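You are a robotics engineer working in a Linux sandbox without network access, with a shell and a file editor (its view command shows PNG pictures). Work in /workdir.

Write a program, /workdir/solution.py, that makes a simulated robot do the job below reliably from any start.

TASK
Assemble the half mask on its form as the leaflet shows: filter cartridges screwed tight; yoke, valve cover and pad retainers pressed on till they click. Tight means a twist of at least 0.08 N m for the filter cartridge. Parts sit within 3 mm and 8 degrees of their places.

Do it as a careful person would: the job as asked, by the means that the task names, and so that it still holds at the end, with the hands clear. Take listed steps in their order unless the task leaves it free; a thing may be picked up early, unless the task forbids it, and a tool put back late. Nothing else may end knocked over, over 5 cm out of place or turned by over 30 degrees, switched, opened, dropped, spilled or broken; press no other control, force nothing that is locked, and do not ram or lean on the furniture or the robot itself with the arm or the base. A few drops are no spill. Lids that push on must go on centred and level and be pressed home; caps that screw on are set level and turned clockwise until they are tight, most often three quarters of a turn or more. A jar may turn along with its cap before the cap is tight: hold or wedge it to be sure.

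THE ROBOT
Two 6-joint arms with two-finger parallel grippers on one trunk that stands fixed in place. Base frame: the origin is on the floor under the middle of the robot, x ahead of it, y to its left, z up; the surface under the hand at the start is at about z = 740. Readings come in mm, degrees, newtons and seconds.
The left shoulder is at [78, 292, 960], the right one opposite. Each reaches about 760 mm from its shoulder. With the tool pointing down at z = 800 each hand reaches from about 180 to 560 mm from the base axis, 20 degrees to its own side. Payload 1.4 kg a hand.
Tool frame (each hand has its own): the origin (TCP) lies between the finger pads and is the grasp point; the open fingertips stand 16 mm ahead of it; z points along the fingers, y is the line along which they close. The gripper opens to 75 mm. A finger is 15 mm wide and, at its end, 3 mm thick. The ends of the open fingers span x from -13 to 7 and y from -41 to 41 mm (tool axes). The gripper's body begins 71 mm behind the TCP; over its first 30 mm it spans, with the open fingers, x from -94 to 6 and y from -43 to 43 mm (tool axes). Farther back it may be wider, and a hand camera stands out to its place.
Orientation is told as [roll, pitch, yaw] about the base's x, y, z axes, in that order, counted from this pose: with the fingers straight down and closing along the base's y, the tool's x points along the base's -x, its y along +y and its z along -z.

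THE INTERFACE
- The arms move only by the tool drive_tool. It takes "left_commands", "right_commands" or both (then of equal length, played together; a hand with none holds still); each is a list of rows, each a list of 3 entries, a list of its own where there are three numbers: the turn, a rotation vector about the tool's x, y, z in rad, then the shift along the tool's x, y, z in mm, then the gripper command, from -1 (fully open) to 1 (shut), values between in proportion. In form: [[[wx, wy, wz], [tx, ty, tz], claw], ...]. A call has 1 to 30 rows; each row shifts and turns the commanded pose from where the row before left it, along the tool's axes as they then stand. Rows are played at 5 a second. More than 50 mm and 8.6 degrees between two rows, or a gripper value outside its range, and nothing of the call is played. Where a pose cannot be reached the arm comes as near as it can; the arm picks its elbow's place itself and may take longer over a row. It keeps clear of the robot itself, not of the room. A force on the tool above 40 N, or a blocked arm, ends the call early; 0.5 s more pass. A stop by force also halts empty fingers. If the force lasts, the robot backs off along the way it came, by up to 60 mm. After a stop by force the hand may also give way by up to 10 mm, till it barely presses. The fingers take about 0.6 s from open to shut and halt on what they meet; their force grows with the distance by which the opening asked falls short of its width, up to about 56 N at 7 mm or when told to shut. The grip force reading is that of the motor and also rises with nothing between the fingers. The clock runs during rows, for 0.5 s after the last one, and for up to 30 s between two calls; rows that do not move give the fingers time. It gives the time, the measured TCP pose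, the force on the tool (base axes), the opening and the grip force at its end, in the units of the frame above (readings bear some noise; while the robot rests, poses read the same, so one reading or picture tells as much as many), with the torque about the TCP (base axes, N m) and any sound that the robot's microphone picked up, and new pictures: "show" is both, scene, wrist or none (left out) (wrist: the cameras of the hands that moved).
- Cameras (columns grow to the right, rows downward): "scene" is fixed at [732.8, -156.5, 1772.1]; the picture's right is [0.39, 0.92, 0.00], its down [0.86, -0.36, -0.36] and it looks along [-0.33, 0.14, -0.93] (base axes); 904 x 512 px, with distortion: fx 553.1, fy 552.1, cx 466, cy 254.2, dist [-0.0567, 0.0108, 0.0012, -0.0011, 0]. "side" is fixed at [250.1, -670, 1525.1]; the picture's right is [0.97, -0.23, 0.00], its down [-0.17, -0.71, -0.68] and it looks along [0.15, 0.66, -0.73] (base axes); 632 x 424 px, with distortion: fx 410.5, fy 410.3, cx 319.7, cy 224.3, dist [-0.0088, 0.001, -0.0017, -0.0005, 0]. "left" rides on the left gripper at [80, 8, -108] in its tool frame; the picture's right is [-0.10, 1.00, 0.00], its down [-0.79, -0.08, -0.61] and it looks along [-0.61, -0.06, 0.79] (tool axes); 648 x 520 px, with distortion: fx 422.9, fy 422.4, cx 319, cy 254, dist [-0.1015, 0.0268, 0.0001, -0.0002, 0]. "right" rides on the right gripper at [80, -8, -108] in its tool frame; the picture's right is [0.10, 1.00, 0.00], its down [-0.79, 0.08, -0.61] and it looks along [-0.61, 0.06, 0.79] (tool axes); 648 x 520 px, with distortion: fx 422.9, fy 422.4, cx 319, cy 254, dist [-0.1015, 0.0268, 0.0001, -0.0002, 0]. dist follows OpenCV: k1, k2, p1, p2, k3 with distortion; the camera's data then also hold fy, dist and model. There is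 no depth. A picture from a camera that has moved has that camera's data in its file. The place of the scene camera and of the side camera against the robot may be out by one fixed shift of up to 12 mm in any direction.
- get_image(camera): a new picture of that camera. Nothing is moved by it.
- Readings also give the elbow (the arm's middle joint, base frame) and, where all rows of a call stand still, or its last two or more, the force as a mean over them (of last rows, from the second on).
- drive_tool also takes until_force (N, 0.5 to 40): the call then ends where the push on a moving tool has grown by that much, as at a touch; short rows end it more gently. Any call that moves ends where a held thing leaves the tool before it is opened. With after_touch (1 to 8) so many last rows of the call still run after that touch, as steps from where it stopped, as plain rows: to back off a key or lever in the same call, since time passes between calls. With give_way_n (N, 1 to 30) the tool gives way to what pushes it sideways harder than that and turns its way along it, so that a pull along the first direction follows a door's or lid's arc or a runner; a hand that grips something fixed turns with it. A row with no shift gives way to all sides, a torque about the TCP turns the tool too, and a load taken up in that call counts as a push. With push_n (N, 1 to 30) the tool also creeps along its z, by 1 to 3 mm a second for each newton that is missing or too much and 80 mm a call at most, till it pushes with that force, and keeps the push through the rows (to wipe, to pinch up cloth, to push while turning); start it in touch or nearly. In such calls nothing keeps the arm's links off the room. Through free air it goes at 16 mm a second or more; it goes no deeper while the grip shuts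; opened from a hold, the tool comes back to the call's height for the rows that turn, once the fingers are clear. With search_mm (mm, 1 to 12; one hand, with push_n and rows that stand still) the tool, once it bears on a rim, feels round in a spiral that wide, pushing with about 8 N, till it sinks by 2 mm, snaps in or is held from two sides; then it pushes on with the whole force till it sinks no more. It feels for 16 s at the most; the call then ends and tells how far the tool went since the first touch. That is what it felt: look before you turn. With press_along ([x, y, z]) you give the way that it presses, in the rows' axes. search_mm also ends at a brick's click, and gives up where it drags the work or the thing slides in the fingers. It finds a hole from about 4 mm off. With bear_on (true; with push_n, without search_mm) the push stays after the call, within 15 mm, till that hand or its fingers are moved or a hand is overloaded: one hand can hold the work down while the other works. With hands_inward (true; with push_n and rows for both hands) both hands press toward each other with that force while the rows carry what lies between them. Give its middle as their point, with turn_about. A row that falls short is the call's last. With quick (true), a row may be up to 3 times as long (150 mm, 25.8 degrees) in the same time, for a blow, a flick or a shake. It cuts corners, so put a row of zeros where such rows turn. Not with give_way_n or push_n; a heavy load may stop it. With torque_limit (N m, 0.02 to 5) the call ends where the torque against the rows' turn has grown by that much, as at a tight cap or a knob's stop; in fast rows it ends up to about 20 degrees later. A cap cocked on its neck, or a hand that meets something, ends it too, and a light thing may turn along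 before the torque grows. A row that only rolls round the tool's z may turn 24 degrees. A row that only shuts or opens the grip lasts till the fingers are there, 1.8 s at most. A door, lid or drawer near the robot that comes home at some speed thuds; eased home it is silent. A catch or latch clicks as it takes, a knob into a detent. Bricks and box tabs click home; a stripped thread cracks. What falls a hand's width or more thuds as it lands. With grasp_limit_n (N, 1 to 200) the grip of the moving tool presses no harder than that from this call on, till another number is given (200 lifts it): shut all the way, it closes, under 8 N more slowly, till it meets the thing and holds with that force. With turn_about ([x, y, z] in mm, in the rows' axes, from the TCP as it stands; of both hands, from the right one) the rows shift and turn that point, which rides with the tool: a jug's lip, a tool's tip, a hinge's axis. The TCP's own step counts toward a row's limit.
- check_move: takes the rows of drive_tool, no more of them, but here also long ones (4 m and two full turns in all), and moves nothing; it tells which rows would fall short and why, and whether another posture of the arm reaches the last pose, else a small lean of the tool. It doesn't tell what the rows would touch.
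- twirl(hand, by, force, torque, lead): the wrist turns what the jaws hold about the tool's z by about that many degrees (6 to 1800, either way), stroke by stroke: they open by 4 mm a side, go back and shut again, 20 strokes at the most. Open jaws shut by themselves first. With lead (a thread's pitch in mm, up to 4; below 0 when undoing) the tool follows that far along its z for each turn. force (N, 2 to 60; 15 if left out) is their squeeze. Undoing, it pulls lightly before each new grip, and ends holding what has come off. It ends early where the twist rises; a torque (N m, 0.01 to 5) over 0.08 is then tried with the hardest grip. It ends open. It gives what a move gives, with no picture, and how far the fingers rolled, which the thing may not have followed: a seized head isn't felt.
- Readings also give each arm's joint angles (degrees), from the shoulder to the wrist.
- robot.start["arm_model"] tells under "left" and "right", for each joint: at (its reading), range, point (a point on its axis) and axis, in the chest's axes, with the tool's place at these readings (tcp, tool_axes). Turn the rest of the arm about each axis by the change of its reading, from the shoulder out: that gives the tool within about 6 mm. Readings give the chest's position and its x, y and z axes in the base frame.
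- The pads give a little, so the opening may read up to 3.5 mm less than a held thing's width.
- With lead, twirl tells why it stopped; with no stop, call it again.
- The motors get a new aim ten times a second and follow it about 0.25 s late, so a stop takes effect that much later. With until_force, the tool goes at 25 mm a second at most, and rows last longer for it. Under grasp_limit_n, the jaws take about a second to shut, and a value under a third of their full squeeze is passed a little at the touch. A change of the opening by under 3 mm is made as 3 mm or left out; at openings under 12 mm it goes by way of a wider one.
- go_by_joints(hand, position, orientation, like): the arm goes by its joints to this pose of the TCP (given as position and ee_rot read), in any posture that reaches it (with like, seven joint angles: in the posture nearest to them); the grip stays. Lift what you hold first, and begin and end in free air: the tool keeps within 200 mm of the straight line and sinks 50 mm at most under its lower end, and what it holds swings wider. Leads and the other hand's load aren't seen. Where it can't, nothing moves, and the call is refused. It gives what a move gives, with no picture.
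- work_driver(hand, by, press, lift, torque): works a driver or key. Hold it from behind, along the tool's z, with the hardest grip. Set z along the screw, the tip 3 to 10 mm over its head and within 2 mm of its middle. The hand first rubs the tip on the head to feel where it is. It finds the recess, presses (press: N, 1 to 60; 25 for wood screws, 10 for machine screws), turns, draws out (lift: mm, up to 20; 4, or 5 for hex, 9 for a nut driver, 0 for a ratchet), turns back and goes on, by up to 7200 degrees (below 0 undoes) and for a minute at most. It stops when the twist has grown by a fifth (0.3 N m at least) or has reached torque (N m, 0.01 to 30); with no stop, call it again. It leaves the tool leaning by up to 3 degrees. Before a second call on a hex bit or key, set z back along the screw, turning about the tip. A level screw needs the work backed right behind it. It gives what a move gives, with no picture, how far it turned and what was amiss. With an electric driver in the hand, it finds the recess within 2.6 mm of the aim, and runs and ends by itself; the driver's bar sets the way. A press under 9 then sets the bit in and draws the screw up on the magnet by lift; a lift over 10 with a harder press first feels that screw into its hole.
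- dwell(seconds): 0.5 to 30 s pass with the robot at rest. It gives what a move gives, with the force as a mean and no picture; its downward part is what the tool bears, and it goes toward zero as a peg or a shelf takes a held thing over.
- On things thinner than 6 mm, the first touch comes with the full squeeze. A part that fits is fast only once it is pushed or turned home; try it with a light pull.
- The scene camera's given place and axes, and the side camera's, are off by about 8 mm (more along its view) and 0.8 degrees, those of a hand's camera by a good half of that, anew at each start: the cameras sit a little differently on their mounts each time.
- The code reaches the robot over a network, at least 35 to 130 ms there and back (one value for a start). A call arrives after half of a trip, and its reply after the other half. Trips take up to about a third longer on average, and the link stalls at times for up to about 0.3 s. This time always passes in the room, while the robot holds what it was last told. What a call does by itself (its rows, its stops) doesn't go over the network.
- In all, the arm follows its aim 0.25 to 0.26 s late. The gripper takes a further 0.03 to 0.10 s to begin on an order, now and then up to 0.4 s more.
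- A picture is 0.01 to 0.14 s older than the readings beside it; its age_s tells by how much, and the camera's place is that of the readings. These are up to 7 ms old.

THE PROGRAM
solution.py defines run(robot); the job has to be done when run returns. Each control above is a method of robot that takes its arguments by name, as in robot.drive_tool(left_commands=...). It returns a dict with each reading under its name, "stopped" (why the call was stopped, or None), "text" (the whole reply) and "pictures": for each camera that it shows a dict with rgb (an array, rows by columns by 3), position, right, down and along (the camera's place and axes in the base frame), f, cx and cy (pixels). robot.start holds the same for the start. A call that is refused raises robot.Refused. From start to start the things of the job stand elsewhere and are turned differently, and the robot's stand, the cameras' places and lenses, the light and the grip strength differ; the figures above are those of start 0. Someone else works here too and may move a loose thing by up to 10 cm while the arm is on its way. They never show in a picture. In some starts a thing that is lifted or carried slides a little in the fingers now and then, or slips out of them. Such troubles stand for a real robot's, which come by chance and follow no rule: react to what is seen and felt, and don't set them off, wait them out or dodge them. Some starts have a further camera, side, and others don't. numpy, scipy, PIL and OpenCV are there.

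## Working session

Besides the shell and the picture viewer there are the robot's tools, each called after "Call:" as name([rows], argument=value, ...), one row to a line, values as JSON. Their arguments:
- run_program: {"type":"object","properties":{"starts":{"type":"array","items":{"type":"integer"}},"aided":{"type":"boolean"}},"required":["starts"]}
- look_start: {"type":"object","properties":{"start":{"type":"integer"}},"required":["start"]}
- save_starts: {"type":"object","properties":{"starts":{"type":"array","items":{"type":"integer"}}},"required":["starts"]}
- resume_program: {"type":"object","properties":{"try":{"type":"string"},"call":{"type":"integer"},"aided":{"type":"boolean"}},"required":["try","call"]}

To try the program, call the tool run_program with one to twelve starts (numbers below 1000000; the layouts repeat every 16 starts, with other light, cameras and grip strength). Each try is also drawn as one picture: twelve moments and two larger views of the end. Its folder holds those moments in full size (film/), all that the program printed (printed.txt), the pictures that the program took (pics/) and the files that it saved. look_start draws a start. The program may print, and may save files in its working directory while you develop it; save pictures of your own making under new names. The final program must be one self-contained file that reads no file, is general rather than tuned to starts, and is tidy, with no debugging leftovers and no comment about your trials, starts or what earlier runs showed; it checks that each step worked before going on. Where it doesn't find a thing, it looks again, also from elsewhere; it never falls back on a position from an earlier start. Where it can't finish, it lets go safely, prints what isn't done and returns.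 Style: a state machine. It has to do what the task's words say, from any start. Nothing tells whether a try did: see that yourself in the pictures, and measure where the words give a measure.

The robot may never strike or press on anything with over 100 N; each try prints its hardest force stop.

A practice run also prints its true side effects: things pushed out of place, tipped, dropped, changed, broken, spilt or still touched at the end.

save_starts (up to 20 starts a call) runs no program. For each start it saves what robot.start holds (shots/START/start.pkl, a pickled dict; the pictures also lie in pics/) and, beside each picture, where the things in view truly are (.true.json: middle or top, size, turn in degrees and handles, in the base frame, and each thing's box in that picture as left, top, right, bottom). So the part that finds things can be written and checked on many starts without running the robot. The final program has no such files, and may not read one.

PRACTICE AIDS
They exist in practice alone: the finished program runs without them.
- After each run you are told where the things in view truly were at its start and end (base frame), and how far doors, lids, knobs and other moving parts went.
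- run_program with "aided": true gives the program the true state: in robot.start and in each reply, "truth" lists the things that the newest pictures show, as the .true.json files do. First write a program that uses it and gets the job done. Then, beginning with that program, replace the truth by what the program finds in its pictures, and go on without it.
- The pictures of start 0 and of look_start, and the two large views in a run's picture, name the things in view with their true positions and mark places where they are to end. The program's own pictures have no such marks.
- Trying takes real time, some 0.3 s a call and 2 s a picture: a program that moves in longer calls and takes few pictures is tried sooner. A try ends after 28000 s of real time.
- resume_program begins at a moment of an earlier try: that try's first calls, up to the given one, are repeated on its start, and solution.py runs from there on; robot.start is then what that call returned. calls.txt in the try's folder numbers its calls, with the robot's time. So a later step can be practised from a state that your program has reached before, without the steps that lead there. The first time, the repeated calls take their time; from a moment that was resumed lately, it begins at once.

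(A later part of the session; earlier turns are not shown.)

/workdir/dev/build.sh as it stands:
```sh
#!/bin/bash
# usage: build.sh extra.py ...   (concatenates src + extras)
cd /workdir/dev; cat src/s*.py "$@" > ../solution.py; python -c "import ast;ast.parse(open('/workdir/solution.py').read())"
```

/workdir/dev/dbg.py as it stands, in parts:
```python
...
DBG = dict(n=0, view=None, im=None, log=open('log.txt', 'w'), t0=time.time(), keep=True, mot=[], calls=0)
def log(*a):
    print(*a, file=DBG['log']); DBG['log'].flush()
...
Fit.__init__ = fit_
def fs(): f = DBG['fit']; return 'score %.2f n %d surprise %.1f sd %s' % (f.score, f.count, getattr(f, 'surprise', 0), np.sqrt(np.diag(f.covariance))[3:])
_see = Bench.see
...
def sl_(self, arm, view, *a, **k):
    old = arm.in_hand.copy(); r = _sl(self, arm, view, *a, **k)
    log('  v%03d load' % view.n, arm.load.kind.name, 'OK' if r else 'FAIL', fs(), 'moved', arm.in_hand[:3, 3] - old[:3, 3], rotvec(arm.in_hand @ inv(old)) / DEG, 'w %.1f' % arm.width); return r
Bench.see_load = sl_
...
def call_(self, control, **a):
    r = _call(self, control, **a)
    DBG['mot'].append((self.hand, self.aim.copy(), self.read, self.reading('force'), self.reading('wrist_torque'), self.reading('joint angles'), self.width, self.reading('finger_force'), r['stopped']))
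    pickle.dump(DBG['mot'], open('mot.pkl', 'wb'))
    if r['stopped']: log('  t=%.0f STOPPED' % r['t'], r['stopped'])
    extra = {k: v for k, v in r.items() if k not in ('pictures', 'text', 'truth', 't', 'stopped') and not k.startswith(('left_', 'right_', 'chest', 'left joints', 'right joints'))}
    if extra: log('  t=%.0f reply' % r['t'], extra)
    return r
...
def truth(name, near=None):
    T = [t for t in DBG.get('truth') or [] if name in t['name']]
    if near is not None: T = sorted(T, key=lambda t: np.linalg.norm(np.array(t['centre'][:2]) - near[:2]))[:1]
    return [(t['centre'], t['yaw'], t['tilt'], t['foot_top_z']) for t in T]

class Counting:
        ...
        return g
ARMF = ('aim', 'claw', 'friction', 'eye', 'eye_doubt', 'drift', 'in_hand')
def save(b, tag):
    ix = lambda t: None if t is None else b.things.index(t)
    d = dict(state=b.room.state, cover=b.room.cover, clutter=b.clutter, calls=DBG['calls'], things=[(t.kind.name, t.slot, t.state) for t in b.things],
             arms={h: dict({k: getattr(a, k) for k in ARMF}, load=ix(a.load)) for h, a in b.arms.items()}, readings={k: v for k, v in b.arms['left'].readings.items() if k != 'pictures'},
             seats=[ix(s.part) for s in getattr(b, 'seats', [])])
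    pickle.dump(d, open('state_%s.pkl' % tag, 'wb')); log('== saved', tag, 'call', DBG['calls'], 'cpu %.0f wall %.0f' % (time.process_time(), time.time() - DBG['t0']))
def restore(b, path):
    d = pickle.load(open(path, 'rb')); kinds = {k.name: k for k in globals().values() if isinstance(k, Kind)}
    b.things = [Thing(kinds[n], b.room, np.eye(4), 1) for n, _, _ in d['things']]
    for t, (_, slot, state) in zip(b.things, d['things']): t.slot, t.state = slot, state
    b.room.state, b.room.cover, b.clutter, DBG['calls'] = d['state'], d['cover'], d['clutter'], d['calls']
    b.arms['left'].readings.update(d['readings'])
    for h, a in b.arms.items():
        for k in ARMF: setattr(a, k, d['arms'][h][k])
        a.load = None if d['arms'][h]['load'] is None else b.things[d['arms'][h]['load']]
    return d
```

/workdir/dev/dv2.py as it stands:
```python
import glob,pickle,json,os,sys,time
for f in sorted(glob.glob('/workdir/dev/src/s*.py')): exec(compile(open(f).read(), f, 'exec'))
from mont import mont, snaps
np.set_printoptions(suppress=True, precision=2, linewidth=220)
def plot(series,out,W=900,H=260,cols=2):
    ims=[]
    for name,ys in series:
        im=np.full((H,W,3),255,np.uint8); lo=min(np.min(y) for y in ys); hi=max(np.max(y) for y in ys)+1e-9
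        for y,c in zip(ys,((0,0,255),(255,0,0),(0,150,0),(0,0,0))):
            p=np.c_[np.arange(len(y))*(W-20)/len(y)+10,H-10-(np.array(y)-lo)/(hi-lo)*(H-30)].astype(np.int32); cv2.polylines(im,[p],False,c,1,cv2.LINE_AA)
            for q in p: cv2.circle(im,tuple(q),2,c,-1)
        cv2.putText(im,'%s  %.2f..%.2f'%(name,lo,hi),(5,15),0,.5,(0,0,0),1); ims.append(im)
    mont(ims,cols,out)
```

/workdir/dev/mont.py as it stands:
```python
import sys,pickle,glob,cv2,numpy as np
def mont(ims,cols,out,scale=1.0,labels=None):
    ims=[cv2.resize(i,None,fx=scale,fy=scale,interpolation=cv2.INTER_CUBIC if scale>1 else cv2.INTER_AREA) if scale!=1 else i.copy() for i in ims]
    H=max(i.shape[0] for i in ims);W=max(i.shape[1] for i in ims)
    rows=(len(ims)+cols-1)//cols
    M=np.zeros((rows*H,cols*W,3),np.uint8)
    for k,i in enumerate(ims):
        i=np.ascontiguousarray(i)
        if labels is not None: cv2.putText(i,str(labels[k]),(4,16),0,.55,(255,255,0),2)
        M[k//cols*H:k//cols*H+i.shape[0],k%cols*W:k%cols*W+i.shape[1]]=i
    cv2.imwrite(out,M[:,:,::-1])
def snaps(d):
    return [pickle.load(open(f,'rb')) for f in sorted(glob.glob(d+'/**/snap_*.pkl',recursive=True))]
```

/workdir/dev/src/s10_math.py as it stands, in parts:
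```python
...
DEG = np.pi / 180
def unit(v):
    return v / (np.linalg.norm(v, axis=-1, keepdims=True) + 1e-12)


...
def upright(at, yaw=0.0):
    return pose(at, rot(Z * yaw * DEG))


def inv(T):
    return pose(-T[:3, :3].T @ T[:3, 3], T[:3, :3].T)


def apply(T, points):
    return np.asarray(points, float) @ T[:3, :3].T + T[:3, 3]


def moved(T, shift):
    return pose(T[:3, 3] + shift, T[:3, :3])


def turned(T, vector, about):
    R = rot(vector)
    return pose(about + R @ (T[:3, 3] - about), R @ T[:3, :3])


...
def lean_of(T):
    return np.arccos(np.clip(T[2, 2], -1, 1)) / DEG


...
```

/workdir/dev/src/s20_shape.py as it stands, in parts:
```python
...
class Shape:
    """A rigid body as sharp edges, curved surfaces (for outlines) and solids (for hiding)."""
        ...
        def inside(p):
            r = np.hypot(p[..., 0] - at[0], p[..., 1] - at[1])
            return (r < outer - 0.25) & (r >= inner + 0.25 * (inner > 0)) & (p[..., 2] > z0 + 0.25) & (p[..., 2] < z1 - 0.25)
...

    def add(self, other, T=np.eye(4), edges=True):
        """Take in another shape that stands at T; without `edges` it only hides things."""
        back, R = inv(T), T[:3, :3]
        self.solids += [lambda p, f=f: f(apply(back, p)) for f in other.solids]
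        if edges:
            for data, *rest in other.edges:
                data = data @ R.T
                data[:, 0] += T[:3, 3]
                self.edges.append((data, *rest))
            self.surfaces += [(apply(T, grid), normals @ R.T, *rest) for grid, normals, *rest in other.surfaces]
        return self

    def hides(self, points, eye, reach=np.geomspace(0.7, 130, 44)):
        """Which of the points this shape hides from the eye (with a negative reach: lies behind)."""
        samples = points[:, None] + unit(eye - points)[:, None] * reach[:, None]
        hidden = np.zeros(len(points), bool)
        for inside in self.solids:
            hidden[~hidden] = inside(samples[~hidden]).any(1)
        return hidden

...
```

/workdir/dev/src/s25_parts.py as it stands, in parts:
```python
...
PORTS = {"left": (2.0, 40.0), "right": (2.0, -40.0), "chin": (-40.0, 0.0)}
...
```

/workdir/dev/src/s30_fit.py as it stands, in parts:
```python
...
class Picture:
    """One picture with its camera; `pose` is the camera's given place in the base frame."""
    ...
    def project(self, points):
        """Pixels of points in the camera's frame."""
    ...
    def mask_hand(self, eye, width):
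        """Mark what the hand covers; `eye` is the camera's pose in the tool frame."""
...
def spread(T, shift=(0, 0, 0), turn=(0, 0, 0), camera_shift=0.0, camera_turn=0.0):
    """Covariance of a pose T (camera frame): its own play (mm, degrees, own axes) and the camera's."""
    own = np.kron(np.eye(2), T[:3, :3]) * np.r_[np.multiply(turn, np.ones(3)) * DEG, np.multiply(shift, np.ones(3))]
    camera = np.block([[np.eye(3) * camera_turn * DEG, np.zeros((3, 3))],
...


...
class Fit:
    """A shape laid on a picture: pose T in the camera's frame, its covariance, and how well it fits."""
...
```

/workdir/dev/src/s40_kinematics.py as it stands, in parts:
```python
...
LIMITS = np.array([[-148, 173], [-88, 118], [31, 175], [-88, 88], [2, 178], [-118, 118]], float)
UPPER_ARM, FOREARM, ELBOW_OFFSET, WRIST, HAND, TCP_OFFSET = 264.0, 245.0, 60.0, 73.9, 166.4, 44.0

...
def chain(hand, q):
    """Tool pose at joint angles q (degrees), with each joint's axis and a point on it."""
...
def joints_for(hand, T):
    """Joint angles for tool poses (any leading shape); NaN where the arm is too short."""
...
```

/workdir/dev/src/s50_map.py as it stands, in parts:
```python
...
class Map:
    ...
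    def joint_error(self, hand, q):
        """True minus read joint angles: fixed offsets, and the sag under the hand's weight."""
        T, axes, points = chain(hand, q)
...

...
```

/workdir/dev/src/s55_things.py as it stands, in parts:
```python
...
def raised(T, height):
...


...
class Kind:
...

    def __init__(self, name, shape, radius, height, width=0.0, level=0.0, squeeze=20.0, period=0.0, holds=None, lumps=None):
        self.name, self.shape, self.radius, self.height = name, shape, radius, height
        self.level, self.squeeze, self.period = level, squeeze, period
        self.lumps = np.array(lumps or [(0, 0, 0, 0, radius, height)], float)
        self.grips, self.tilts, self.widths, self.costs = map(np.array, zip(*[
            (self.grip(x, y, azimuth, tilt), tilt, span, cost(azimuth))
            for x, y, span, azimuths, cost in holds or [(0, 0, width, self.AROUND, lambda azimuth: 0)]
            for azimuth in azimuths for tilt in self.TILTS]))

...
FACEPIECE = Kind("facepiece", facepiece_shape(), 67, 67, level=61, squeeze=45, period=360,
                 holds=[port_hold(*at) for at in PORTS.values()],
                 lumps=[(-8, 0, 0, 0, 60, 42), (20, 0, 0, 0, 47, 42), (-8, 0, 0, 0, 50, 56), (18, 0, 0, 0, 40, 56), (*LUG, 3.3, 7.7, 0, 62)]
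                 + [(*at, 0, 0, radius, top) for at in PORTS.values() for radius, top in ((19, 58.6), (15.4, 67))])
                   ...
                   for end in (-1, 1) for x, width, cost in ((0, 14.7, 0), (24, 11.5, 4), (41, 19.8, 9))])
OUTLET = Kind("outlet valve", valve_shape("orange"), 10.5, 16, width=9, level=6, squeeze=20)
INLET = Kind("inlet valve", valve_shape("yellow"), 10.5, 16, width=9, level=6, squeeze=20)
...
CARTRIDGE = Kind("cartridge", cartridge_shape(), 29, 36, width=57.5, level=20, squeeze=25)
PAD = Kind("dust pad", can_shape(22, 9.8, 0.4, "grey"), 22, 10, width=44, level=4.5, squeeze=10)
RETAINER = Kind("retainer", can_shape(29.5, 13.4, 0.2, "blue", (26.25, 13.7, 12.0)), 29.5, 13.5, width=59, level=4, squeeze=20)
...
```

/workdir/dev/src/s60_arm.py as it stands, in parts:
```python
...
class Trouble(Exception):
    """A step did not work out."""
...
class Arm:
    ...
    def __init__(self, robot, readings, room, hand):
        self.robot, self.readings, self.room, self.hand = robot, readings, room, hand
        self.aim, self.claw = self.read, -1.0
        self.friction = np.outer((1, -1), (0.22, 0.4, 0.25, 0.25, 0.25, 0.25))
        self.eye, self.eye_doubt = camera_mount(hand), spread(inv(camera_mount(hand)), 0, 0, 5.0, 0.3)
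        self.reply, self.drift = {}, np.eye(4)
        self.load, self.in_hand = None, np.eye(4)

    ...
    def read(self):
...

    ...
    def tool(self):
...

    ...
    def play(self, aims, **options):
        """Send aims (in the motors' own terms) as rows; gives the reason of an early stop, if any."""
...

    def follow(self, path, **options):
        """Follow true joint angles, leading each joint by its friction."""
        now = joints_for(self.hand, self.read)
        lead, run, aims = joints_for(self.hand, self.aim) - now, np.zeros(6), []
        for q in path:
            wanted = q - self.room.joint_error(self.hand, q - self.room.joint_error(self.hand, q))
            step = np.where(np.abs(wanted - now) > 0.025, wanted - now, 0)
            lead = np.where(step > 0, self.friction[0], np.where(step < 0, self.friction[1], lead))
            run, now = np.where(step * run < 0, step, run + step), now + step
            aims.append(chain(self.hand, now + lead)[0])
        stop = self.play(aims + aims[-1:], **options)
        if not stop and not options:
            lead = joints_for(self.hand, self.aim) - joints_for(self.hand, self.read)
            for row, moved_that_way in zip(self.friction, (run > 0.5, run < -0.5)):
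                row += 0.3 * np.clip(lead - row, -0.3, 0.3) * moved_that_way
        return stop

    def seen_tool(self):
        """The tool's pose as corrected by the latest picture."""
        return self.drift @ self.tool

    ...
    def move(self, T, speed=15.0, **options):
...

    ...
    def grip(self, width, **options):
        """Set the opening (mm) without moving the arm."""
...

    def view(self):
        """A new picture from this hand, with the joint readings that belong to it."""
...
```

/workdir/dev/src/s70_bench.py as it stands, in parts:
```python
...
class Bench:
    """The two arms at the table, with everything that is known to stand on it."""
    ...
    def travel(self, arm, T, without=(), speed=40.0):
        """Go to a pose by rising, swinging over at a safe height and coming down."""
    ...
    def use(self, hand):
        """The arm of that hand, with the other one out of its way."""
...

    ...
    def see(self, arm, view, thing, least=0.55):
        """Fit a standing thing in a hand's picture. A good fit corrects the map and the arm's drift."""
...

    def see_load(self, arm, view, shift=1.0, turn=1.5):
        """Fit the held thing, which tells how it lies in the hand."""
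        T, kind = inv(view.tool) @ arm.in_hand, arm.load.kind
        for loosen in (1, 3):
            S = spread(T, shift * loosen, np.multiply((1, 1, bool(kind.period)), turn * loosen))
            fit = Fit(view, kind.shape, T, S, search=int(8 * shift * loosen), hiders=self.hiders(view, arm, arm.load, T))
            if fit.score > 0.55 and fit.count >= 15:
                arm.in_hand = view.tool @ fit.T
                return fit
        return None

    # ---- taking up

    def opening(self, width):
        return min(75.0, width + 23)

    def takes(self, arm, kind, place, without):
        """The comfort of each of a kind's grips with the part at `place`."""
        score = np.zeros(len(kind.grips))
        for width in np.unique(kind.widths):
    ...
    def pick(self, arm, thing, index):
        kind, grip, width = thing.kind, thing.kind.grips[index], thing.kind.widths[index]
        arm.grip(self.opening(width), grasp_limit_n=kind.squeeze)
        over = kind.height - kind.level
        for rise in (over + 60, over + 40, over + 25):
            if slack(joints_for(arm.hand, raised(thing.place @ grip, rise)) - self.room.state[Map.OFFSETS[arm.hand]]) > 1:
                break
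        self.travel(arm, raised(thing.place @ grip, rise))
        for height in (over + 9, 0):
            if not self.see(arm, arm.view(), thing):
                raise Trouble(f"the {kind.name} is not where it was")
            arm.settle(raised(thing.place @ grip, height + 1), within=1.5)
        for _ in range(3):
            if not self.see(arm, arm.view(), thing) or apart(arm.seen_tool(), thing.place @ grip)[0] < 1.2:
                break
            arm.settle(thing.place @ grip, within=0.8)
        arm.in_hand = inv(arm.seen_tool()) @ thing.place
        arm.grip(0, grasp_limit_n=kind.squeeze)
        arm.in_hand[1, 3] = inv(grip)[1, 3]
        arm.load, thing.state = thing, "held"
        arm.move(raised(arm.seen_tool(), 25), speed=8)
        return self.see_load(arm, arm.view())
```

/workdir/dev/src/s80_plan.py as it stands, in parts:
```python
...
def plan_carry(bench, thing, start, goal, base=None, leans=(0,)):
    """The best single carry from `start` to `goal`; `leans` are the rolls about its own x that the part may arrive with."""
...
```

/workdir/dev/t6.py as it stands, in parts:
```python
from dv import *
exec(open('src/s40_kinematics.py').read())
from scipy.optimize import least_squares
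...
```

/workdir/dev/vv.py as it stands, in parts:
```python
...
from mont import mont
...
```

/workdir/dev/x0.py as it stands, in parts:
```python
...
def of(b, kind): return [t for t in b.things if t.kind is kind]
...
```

```bash
cd /workdir/dev
python - <<'E'
s=open('src/s60_arm.py').read()
old=s[s.index("    def follow(self"):s.index("    def seen_tool")]
new='''    def follow(self, path, pushes=None, **options):
        """Follow true joint angles, leading each joint by its friction and by what `pushes` (degrees) add."""
        now = joints_for(self.hand, self.read)
        lead = np.clip(joints_for(self.hand, self.aim) - now, self.friction[1], self.friction[0])
        run, aims = np.zeros(6), []
        for q, push in zip(path, np.zeros_like(path) if pushes is None else pushes):
            wanted = q - self.room.joint_error(self.hand, q - self.room.joint_error(self.hand, q))
            step = np.where(np.abs(wanted - now) > 0.025, wanted - now, 0)
            lead = np.where(step > 0, self.friction[0], np.where(step < 0, self.friction[1], lead))
            run, now = np.where(step * run < 0, step, run + step), now + step
            aims.append(chain(self.hand, np.clip(now + lead + push, LIMITS[:, 0] + 0.3, LIMITS[:, 1] - 0.3))[0])
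        stop = self.play(aims + aims[-1:], **options)
        if not stop and not options and pushes is None:
            lead = joints_for(self.hand, self.aim) - joints_for(self.hand, self.read)
            for row, moved_that_way in zip(self.friction, (run > 0.5, run < -0.5)):
                row += 0.3 * np.clip(lead - row, -0.3, 0.3) * moved_that_way * (np.abs(lead).max() < 1.0)
        return stop

    def work(self, steps, point, **options):
        """Go through (pose, force) steps, one a row; the soft joints are led so far that `point` (tool frame) pushes with that force."""
        path, pushes = joints_for(self.hand, inv(self.drift) @ np.array([T for T, _ in steps])), []
        if np.isnan(path).any():
            raise Trouble("a pose is out of reach")
        for q, (_, force) in zip(path, steps):
            T, axes, points = chain(self.hand, q)
            pushes.append(np.cross(axes, apply(T, point) - points) @ force / 1000 / STIFFNESS / DEG)
        return self.follow(path, np.array(pushes), **options)

'''
s=s.replace(old,new)
s=s.replace("self.load, self.in_hand = None, np.eye(4)","self.load, self.in_hand, self.gripped = None, np.eye(4), np.eye(4)")
open('src/s60_arm.py','w').write(s)
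s=open('src/s40_kinematics.py').read()
s=s.replace("UPPER_ARM, FOREARM, ELBOW","STIFFNESS = np.array([80.0, 80, 80, 10, 10, 10])  # N m / rad\nUPPER_ARM, FOREARM, ELBOW",1)
open('src/s40_kinematics.py','w').write(s)
s=open('src/s70_bench.py').read()
old=s[s.index("    def see_load"):s.index("    # ---- taking up")]
new='''    def see_load(self, arm, view):
        """Fit the held thing, which tells how it lies in the hand. A slip makes for a wider search."""
        kind, back = arm.load.kind, inv(view.tool)
        hiders, best = self.hiders(view, arm, arm.load, back @ arm.in_hand), None
        for guess, shift, turn in ((arm.gripped, 1.0, 1.5), (arm.in_hand, 2.5, 4), (arm.in_hand, 5, 10)):
            T = back @ guess
            fit = Fit(view, kind.shape, T, spread(T, shift, np.multiply((1, 1, bool(kind.period)), turn)), search=int(7 * shift), hiders=hiders,
                      start=back @ arm.in_hand, reaches=(7, 4, 3) if shift < 2 else (12, 8, 5, 3))
            if fit.count >= 15 and fit.score > (best.score + 0.04 if best else 0.5):
                best = fit
                if guess is not arm.gripped:
                    arm.gripped = view.tool @ fit.T
            if best and best.score > 0.6 and best.surprise < 3:
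                break
        if best:
            arm.in_hand = view.tool @ best.T
        return best

'''
s=s.replace(old,new)
s=s.replace("""        arm.load, thing.state = thing, "held"
""","""        arm.load, arm.gripped, thing.state = thing, arm.in_hand, "held"
""")
open('src/s70_bench.py','w').write(s)
s=open('dbg.py').read()
s=s.replace("'drift', 'in_hand')","'drift', 'in_hand', 'gripped')").replace("setattr(a, k, d['arms'][h][k])","setattr(a, k, d['arms'][h].get(k, np.eye(4)))")
s=s.replace("'truth', 't', 'stopped')","'truth', 't', 'stopped', 'stops so far')")
s=s.replace("fs(), 'moved'","fs(r), 'moved'").replace("def fs(): f = DBG['fit'];","def fs(r=None): f = r or DBG['fit'];")
open('dbg.py','w').write(s)
E
cat > x4.py <<'E'
def look(b, a, base, goal):
    v = a.view(); b.see(a, v, base); b.see_load(a, v)
    return inv(goal()) @ a.seen_tool() @ a.in_hand
def trials(b, a, base, goal, mouth, cap, name, n=8, modes=('plain', 'hook')):
    rng = np.random.default_rng(1)
    fwd = unit(-a.tool[:3, 0] * (1, 1, 0)); side = np.cross(Z, fwd)
    def at(h, off=np.zeros(3), lean=0): G = moved(raised(goal(), h), off); return turned(G, -side * lean * DEG, G[:3, 3]) @ inv(a.in_hand)
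    def rel(E): p = goal()[:3, :3] @ E[:3, 3]; return np.array([p @ fwd, p @ side, p[2], lean_of(E)])
    for mode in modes:
      for k in range(n):
        off = (fwd * rng.uniform(-1, 1) + side * rng.uniform(-1, 1)) * (0 if k < 2 else 1.3)
        if mode == 'plain':
            a.move(at(mouth + 8, off)); look(b, a, base, goal); a.move(at(mouth + 2, off), speed=4); E0 = look(b, a, base, goal)
            a.move(at(-1, off), speed=3); E1 = look(b, a, base, goal)
            T = at(-1, off); a.work([(T, -Z * .5 + min(1.2, .15 * i, .4 * (15 - i)) * (fwd * np.cos(i * 1.3) + side * np.sin(i * 1.3))) for i in range(16)], a.in_hand[:3, 3]); E2 = look(b, a, base, goal)
            log('TRIAL', mode, rel(E0), rel(E1), rel(E2), truth(name, a.tool[:3, 3]))
        else:
            u = fwd * (1 if cap else -1); lean = 9
            a.move(at(mouth + 10, off - 2 * u, lean)); look(b, a, base, goal); a.move(at(mouth + 4, off - 2 * u, lean), speed=4); E0 = look(b, a, base, goal)
            st = [(at(mouth + h, off - 2 * u, lean), -Z * f) for h, f in ((3, 0), (1.5, 0), (.5, .3), (0, .6), (0, .6))]
            st += [(at(mouth - 1, off, lean), -Z * .6 + u * f) for f in (.4, .8, 1.2, 1.2)]
            st += [(at(mouth - 1 - (mouth - 1) * s, off, lean * (1 - s)), -Z * (.6 + s) + u * 1.2 * (1 - s * s)) for s in np.linspace(.2, 1, 5)]
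            a.work(st, a.in_hand[:3, 3]); E1 = look(b, a, base, goal)
            log('TRIAL', mode, rel(E0), rel(E1), truth(name, a.tool[:3, 3]))
def run(robot):
    robot = Counting(robot)
    b = Bench(robot); restore(b, '/workdir/runs/013_start0/state_face.pkl')
    face, part = of(b, FACEPIECE)[0], of(b, OUTLET)[0]
    seat = lambda turn=0: face.place @ upright((*PORTS['chin'], 62.8), turn)
    p = plan_carry(b, part, part.place, seat(), face); log('plan', p.score, p.arm.hand, part.kind.tilts[p.grip], p.turn)
    a = b.use(p.arm.hand); b.pick(a, part, p.grip); log(truth('outlet'))
    goal = lambda: seat(p.turn)
    b.travel(a, raised(goal(), 25) @ inv(a.in_hand)); look(b, a, face, goal); save(b, 'valve')
    trials(b, a, face, goal, 4.2, False, 'outlet')
    a.grip(20); a.load = None; a.move(raised(a.seen_tool(), 30)); a.view(); log(truth('outlet'), truth('face'))
E
./build.sh dbg.py x0.py x4.py
```

```text
(no output)
```

Call:
resume_program(try="013_start0", call=49, aided=true)

```text
start 0: the program ran to its end; ended at 255 s after 136 calls; force stops 0; side effects: none; picture: runs/015_start0/film.png
truly, at the start (base frame, mm): mask facepiece middle [589.0, 153.0, 773.0], turned -89.0 degrees; inlet valve middle [447.0, 154.0, 748.0], turned 134.0 degrees; inlet valve middle [475.0, 327.0, 748.0], turned -105.0 degrees; outlet valve middle [601.0, 334.0, 748.0], turned -16.0 degrees; dust pad middle [479.0, -238.0, 745.0], turned -161.0 degrees; dust pad middle [655.0, -242.0, 745.0], turned -25.0 degrees; valve cover middle [478.0, 404.0, 752.0], turned -105.0 degrees; strap yoke middle [436.0, 254.0, 746.0], turned 157.0 degrees; filter cartridge middle [302.0, 35.0, 758.0], turned 129.0 degrees; pad retainer middle [370.0, -371.0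, 747.0], turned -13.0 degrees; filter cartridge middle [318.0, -79.0, 758.0], turned 15.0 degrees; pad retainer middle [554.0, -184.0, 747.0], turned 179.0 degrees
truly, at the end (base frame, mm): mask facepiece middle [554.0, -20.0, 783.0], turned -91.0 degrees; inlet valve middle [447.0, 154.0, 748.0], turned 134.0 degrees; inlet valve middle [475.0, 327.0, 748.0], turned -105.0 degrees; outlet valve middle [505.0, -13.0, 825.0], turned -52.0 degrees; dust pad middle [479.0, -238.0, 745.0], turned -161.0 degrees; dust pad middle [655.0, -242.0, 745.0], turned -25.0 degrees; valve cover middle [478.0, 404.0, 752.0], turned -105.0 degrees; strap yoke middle [436.0, 254.0, 746.0], turned 157.0 degrees; filter cartridge middle [302.0, 35.0, 758.0], turned 129.0 degrees; pad retainer middle [370.0, -371.0, 747.0], turned -13.0 degrees; filter cartridge middle [318.0, -79.0, 758.0], turned 15.0 degrees; pad retainer middle [554.0, -184.0, 747.0], turned 179.0 degrees; leaflet middle [795.0, 97.0, 873.0], turned -88.0 degrees; yellow wedge middle [493.0, -609.0, 753.0], turned 180.0 degrees; red wedge middle [590.0, -609.0, 753.0], turned 0.0 degrees; red wedge middle [475.0, -722.0, 753.0], turned -3.0 degrees
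```

```bash
cd /workdir/runs/015_start0; head -16 log.txt | cut -c1-170; grep TRIAL log.txt; tail -1 log.txt; cd ../../dev; python vv.py 015 6 8 9 42 300,300,1100,900
```

```text
plan 25.821521710392567 left 32.0 322.5
  v000 see outlet valve OK score 0.83 n 68 surprise 1.1 sd [0.16 0.62 1.37] at [603.12 331.54 741.18] 0.0 drift [0.52 0.36 1.39]
  v001 see outlet valve OK score 0.88 n 70 surprise 1.1 sd [0.13 0.24 1.16] at [604.17 330.65 741.02] 0.0 drift [0.2  0.94 0.97]
  v002 see outlet valve OK score 0.88 n 70 surprise 0.7 sd [0.12 0.13 1.06] at [604.2  330.17 740.96] 0.0 drift [0.28 0.94 0.67]
  v003 see outlet valve OK score 0.87 n 69 surprise 0.2 sd [0.12 0.12 1.01] at [604.2  330.19 740.94] 0.0 drift [-0.02 -0.13  0.04]
  v004 load outlet valve FAIL score 0.43 n 44 surprise 0.5 sd [0.29 0.31 3.86] moved [0. 0. 0.] [0. 0. 0.] w 6.5
[([601.0, 332.0, 769.0], -17.0, 0, [761.0, 778.0])]
  v005 see facepiece OK score 0.79 n 540 surprise 0.8 sd [0.11 0.1  0.25] at [553.22 -23.22 751.73] -0.3 drift [ 0.37 -0.25  0.17]
  v005 load outlet valve OK score 0.53 n 46 surprise 1.5 sd [0.23 0.19 0.94] moved [0.65 1.12 0.49] [-0.25 -0.79  0.16] w 6.5
== saved valve call 69 cpu 3 wall 21
  v006 see facepiece OK score 0.75 n 487 surprise 1.0 sd [0.11 0.1  0.25] at [553.24 -23.29 751.86] -0.3 drift [0.34 0.15 0.08]
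  v006 load outlet valve OK score 0.59 n 44 surprise 0.7 sd [0.31 0.3  2.96] moved [-1.62 -0.25  1.58] [-4.   -2.95  2.31] w 6.5
  v007 see facepiece OK score 0.72 n 487 surprise 0.9 sd [0.11 0.1  0.25] at [553.32 -23.16 751.95] -0.3 drift [-0.25 -0.83 -0.26]
  v007 load outlet valve OK score 0.61 n 41 surprise 0.2 sd [0.24 0.21 0.96] moved [-0.04 -0.11  0.05] [-0.21 -0.15  0.13] w 6.5
  v008 see facepiece OK score 0.74 n 461 surprise 0.7 sd [0.11 0.1  0.24] at [553.41 -23.07 751.99] -0.3 drift [-0.29 -0.85  0.18]
  v008 load outlet valve OK score 0.63 n 42 surprise 0.5 sd [0.23 0.2  0.94] moved [-0.12 -0.11 -0.02] [-0.34  0.09  0.17] w 6.5
TRIAL plain [-0.48 -0.46  5.17  0.38] [ 2.32 -0.13  3.04  0.59] [4.77 1.29 1.14 6.3 ] [([514.0, -18.0, 821.0], -54.0, 7, [811.0, 831.0])]
TRIAL plain [-0.37  1.    4.    0.13] [1.49 0.49 2.46 0.3 ] [ 5.96 -0.87  0.87  1.51] [([513.0, -19.0, 823.0], -54.0, 9, [813.0, 833.0])]
TRIAL plain [-1.02  1.25  7.42  0.2 ] [0.99 0.45 2.88 1.01] [ 2.44 -1.91  2.07  0.43] [([510.0, -18.0, 825.0], -54.0, 10, [815.0, 835.0])]
TRIAL plain [ 1.33 -1.43  7.52  0.23] [ 2.87 -0.77  2.31  0.93] [6.64 0.99 0.61 1.14] [([515.0, -18.0, 823.0], -54.0, 10, [813.0, 833.0])]
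TRIAL plain [0.52 0.   7.32 0.38] [ 1.27 -1.94  2.42  0.36] [ 4.22 -2.1   2.04  1.55] [([511.0, -19.0, 824.0], -54.0, 10, [814.0, 835.0])]
TRIAL plain [-0.03 -2.56  5.55 11.19] [1.03 0.32 2.1  0.92] [ 1.79 -0.35  2.29  1.11] [([510.0, -16.0, 825.0], -52.0, 8, [815.0, 835.0])]
TRIAL plain [-0.3   0.47  6.01  0.45] [0.58 4.09 0.48 1.3 ] [-0.41 -2.86  3.53  0.84] [([507.0, -17.0, 826.0], -51.0, 8, [816.0, 836.0])]
TRIAL plain [0.8  1.57 8.58 0.36] [ 1.19 -0.25  2.94  0.85] [ 0.41 -1.03  2.99  0.51] [([508.0, -16.0, 825.0], -51.0, 8, [815.0, 835.0])]
TRIAL hook [ 3.08  0.72 10.07  9.39] [-5.05 -0.78  3.08  0.92] [([504.0, -13.0, 826.0], -51.0, 10, [816.0, 836.0])]
TRIAL hook [ 3.05 -0.85 10.15  9.49] [-3.95  0.77  2.96  0.74] [([506.0, -12.0, 826.0], -51.0, 10, [816.0, 836.0])]
TRIAL hook [ 2.5  -1.59  9.65  9.29] [-3.34 -0.39  3.55  0.62] [([506.0, -13.0, 826.0], -51.0, 10, [815.0, 836.0])]
TRIAL hook [ 1.7   1.43 10.34  9.09] [-3.98  1.86  2.85  0.93] [([507.0, -11.0, 826.0], -51.0, 10, [816.0, 836.0])]
TRIAL hook [2.   0.81 7.95 8.83] [-2.7   2.88  3.04  1.06] [([508.0, -11.0, 826.0], -51.0, 10, [815.0, 836.0])]
TRIAL hook [ 2.39 -1.11 10.24  9.2 ] [-5.63  0.14  3.76  0.98] [([504.0, -11.0, 826.0], -51.0, 10, [816.0, 837.0])]
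TRIAL hook [0.76 1.78 8.01 9.22] [-5.36  2.31  3.56  0.84] [([506.0, -10.0, 826.0], -52.0, 10, [816.0, 836.0])]
TRIAL hook [ 2.95 -0.56 10.72  9.38] [-3.21 -1.45  3.23  0.34] [([505.0, -14.0, 826.0], -52.0, 10, [816.0, 836.0])]
[([505.0, -13.0, 825.0], -52.0, 0, [817.0, 833.0])] [([554.0, -20.0, 783.0], -91.0, 0, [750.0, 817.0])]
```

View /tmp/v.png

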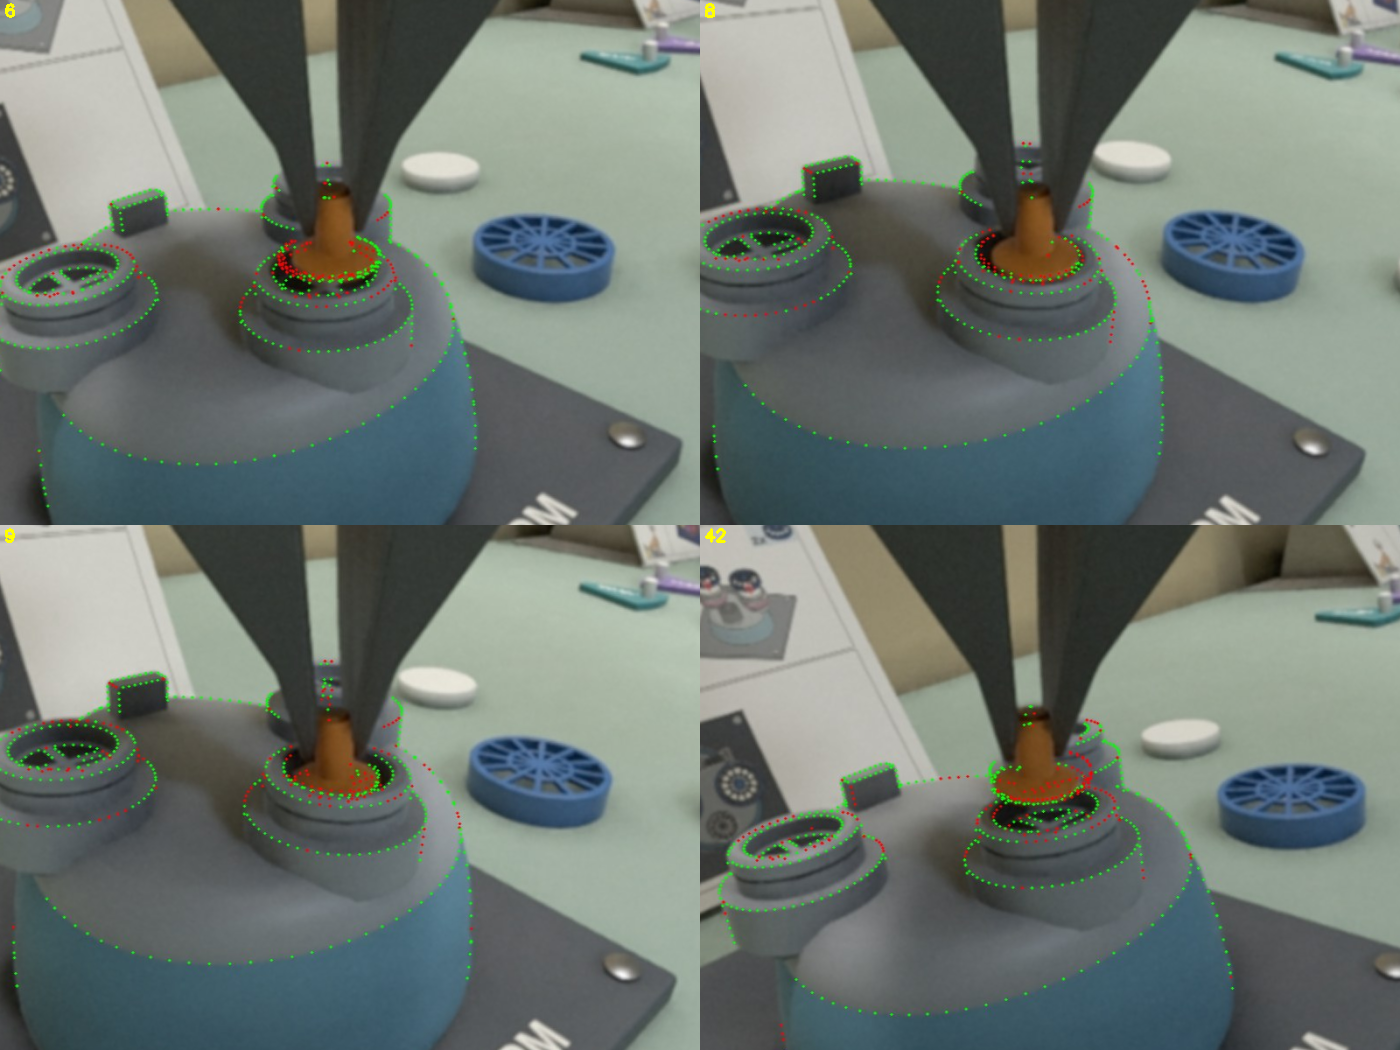

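```bash
cd /workdir/dev; cat >> dv2.py <<'E'
def loadv(run,n):
    d=pickle.load(open(glob.glob('/workdir/runs/%s*/v%03d.pkl'%(run,n))[0],'rb')); p=Picture(d['data']); p.mask_hand(d['eye'],d['width']); return d,p
def zoom(p,centre,half=50,k=6,fits=(),pts=()):
    u,v=np.rint(centre).astype(int); x0,y0=max(0,u-half),max(0,v-half)
    im=cv2.resize((255*(p.rgb[y0:y0+2*half,x0:x0+2*half]/255).clip(0,1)**.7).astype(np.uint8),None,fx=k,fy=k,interpolation=cv2.INTER_CUBIC)
    for f in fits:
        if f.count:
            for q,h in zip(f.outline.pixels,f.hits): cv2.circle(im,tuple(np.rint(((q-(x0,y0)+.5)*k-.5)*4).astype(int)),6,(0,255,0) if h>.5 else (0,0,255),-1,cv2.LINE_AA,2)
    for q in pts: cv2.circle(im,tuple(np.rint(((q-(x0,y0)+.5)*k-.5)*4).astype(int)),5,(0,255,255),-1,cv2.LINE_AA,2)
    return im[::-1,::-1]
E
cat > t9.py <<'E'
exec(open('dv2.py').read())
ims=[]
d4,_=loadv('015',4)
for n in (3,4,5):
    d,p=loadv('015',n); T=inv(d['eye'])@d4['in_hand']
    f=Fit(p,OUTLET.shape,T,spread(T,1.5,(1.5,1.5,0)),search=8); print(f.score,f.count,(d['eye']@f.T)[:3,3],d4['in_hand'][:3,3])
    c=p.project(apply(T,Z*6)); ims+=[zoom(p,c,46,5),zoom(p,c,46,5,[f])]
mont(ims[::2]+ims[1::2],3,'/tmp/v.png')
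E
python t9.py
```

```text
0.8698913138364259 69 [ 8.3   0.46 21.88] [ 8.22  0.   21.76]
0.50289026635136 45 [ 8.75  1.14 22.37] [ 8.22  0.   21.76]
0.5224739938729261 46 [ 9.01  1.22 22.11] [ 8.22  0.   21.76]
```

View /tmp/v.png

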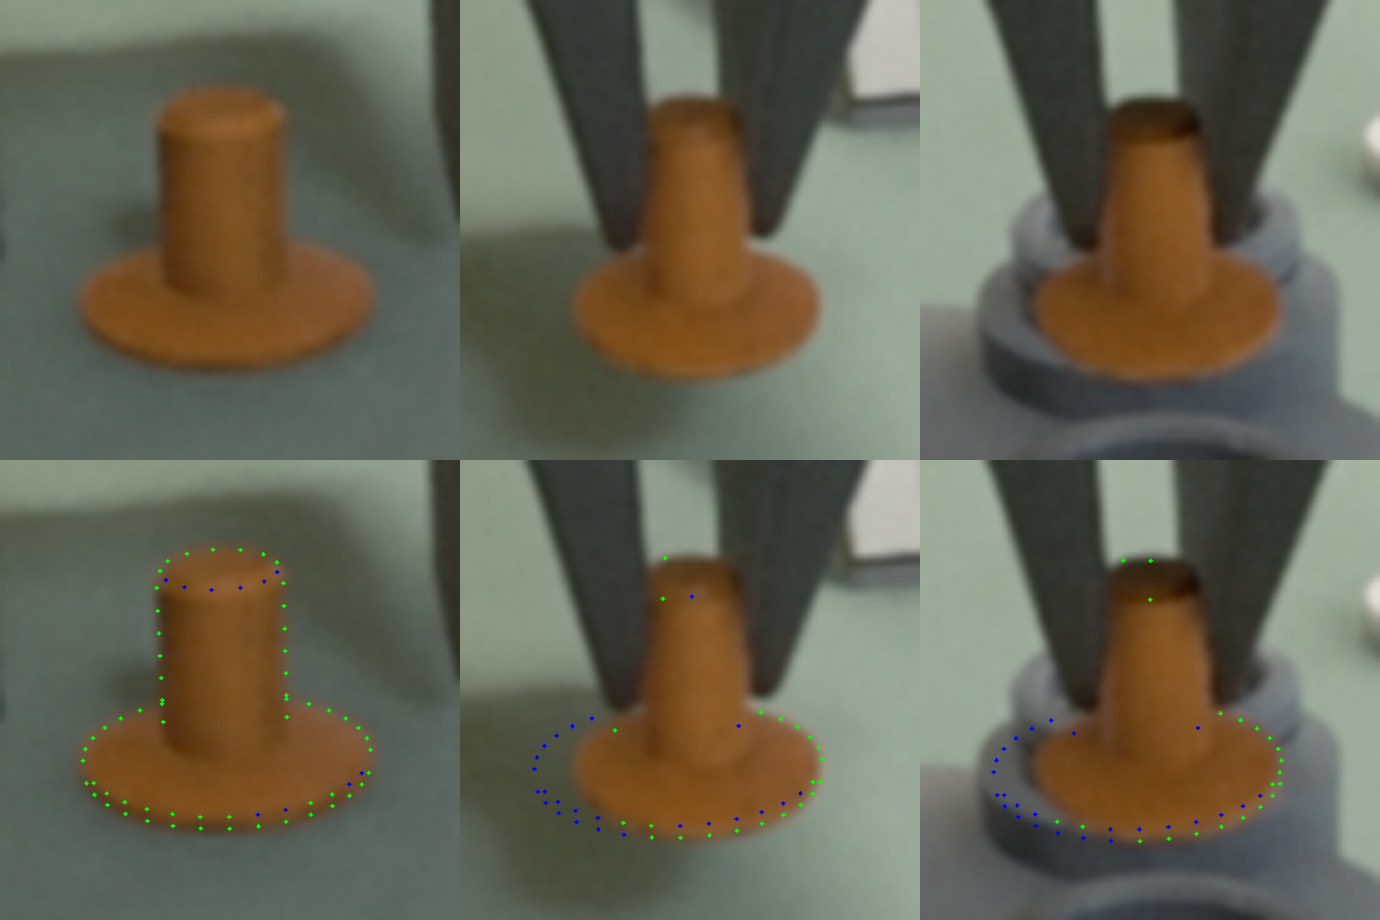

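```bash
cd /workdir/dev
python - <<'E'
s=open('src/s20_shape.py').read()
old=s[s.index("    def add(self, other"):s.index("    def hides(self")]
new='''    def squashed(self, along, share):
        """This shape, shrunk to `share` of its size along a direction."""
        shape, M = Shape(), np.eye(3) + (share - 1) * np.outer(along, along)
        back = np.linalg.inv(M)
        shape.solids = [lambda p, inside=inside: inside(p @ back) for inside in self.solids]
        shape.edges = [(np.concatenate([data[:, :1] @ M, unit(data[:, 1:2] @ M), unit(data[:, 2:] @ back)], 1), *rest) for data, *rest in self.edges]
        shape.surfaces = [(grid @ M, unit(normals @ back), *rest) for grid, normals, *rest in self.surfaces]
        return shape

'''
s=s.replace(old,new); open('src/s20_shape.py','w').write(s)
s=open('src/s70_bench.py').read()
old=s[s.index("    def see_load"):s.index("    # ---- taking up")]
new='''    def see_load(self, arm, view):
        """Fit the held thing, which tells how it lies in the hand. A slip makes for a wider search."""
        kind, back = arm.load.kind, inv(view.tool)
        hiders, best = self.hiders(view, arm, arm.load, back @ arm.in_hand), None
        for guess, shift, turn in ((arm.gripped, 0.7, 2), (arm.in_hand, 2, 5), (arm.in_hand, 5, 10)):
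            T = back @ guess
            S = spread(T, shift, np.multiply((1, 1, bool(kind.period)), turn))
            fits = [Fit(view, shape, T, S, int(7 * shift), hiders, back @ arm.in_hand, (7, 4, 3) if shift < 1 else (12, 8, 5, 3)) for shape in arm.shapes]
            fit, shape = max(zip(fits, arm.shapes), key=lambda pair: pair[0].score)
            if fit.count >= 15 and fit.score > (best.score + 0.06 if best else 0.55):
                best, arm.shapes = fit, [shape]
                if shift > 1:
                    arm.gripped = view.tool @ fit.T
            if best and best.score > 0.62 and best.surprise < 3:
                break
        if best:
            arm.in_hand = view.tool @ best.T
        return best

'''
s=s.replace(old,new)
s=s.replace("""thing, arm.in_hand, "held"
""","""thing, arm.in_hand, "held"
        arm.shapes = [kind.shape.squashed(arm.in_hand[1, :3], share) for share in np.arange(1, 0.999 - kind.softness, -0.025)]
""")
open('src/s70_bench.py','w').write(s)
s=open('src/s55_things.py').read()
s=s.replace("period=0.0, holds=None","period=0.0, softness=0.0, holds=None").replace("self.level, self.squeeze, self.period = level, squeeze, period","self.level, self.squeeze, self.period, self.softness = level, squeeze, period, softness")
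s=s.replace("level=6, squeeze=20)","level=6, squeeze=20, softness=0.25)").replace("level=4.5, squeeze=10)","level=4.5, squeeze=10, softness=0.2)")
open('src/s55_things.py','w').write(s)
s=open('src/s60_arm.py').read()
s=s.replace("self.load, self.in_hand, self.gripped = None, np.eye(4), np.eye(4)","self.load, self.shapes, self.in_hand, self.gripped = None, [], np.eye(4), np.eye(4)")
open('src/s60_arm.py','w').write(s)
s=open('dbg.py').read()
s+='''_restore = restore
def restore(b, path):
    d = _restore(b, path)
    for a in b.arms.values():
        if a.load: a.shapes = [a.load.kind.shape.squashed(a.in_hand[1, :3], share) for share in np.arange(1, 0.999 - a.load.kind.softness, -0.025)]
    return d
'''
open('dbg.py','w').write(s)
E
./build.sh dbg.py x0.py x4.py
```

```text
(no output)
```

Call:
resume_program(try="013_start0", call=49, aided=true)

```text
start 0: the program ran to its end; ended at 260 s after 138 calls; force stops 0; side effects: none; picture: runs/016_start0/film.png
truly, at the start (base frame, mm): mask facepiece middle [589.0, 153.0, 773.0], turned -89.0 degrees; inlet valve middle [447.0, 154.0, 748.0], turned 134.0 degrees; inlet valve middle [475.0, 327.0, 748.0], turned -105.0 degrees; outlet valve middle [601.0, 334.0, 748.0], turned -16.0 degrees; dust pad middle [479.0, -238.0, 745.0], turned -161.0 degrees; dust pad middle [655.0, -242.0, 745.0], turned -25.0 degrees; valve cover middle [478.0, 404.0, 752.0], turned -105.0 degrees; strap yoke middle [436.0, 254.0, 746.0], turned 157.0 degrees; filter cartridge middle [302.0, 35.0, 758.0], turned 129.0 degrees; pad retainer middle [370.0, -371.0, 747.0], turned -13.0 degrees; filter cartridge middle [318.0, -79.0, 758.0], turned 15.0 degrees; pad retainer middle [554.0, -184.0,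 747.0], turned 179.0 degrees
truly, at the end (base frame, mm): mask facepiece middle [554.0, -20.0, 783.0], turned -91.0 degrees; inlet valve middle [447.0, 154.0, 748.0], turned 134.0 degrees; inlet valve middle [475.0, 327.0, 748.0], turned -105.0 degrees; outlet valve middle [505.0, -15.0, 825.0], turned -57.0 degrees; dust pad middle [479.0, -238.0, 745.0], turned -161.0 degrees; dust pad middle [655.0, -242.0, 745.0], turned -25.0 degrees; valve cover middle [478.0, 404.0, 752.0], turned -105.0 degrees; strap yoke middle [436.0, 254.0, 746.0], turned 157.0 degrees; filter cartridge middle [302.0, 35.0, 758.0], turned 129.0 degrees; pad retainer middle [370.0, -371.0, 747.0], turned -13.0 degrees; filter cartridge middle [318.0, -79.0, 758.0], turned 15.0 degrees; pad retainer middle [554.0, -184.0, 747.0], turned 179.0 degrees; leaflet middle [795.0, 97.0, 873.0], turned -88.0 degrees; yellow wedge middle [493.0, -609.0, 753.0], turned 180.0 degrees; red wedge middle [590.0, -609.0, 753.0], turned 0.0 degrees; red wedge middle [475.0, -722.0, 753.0], turned -3.0 degrees
```

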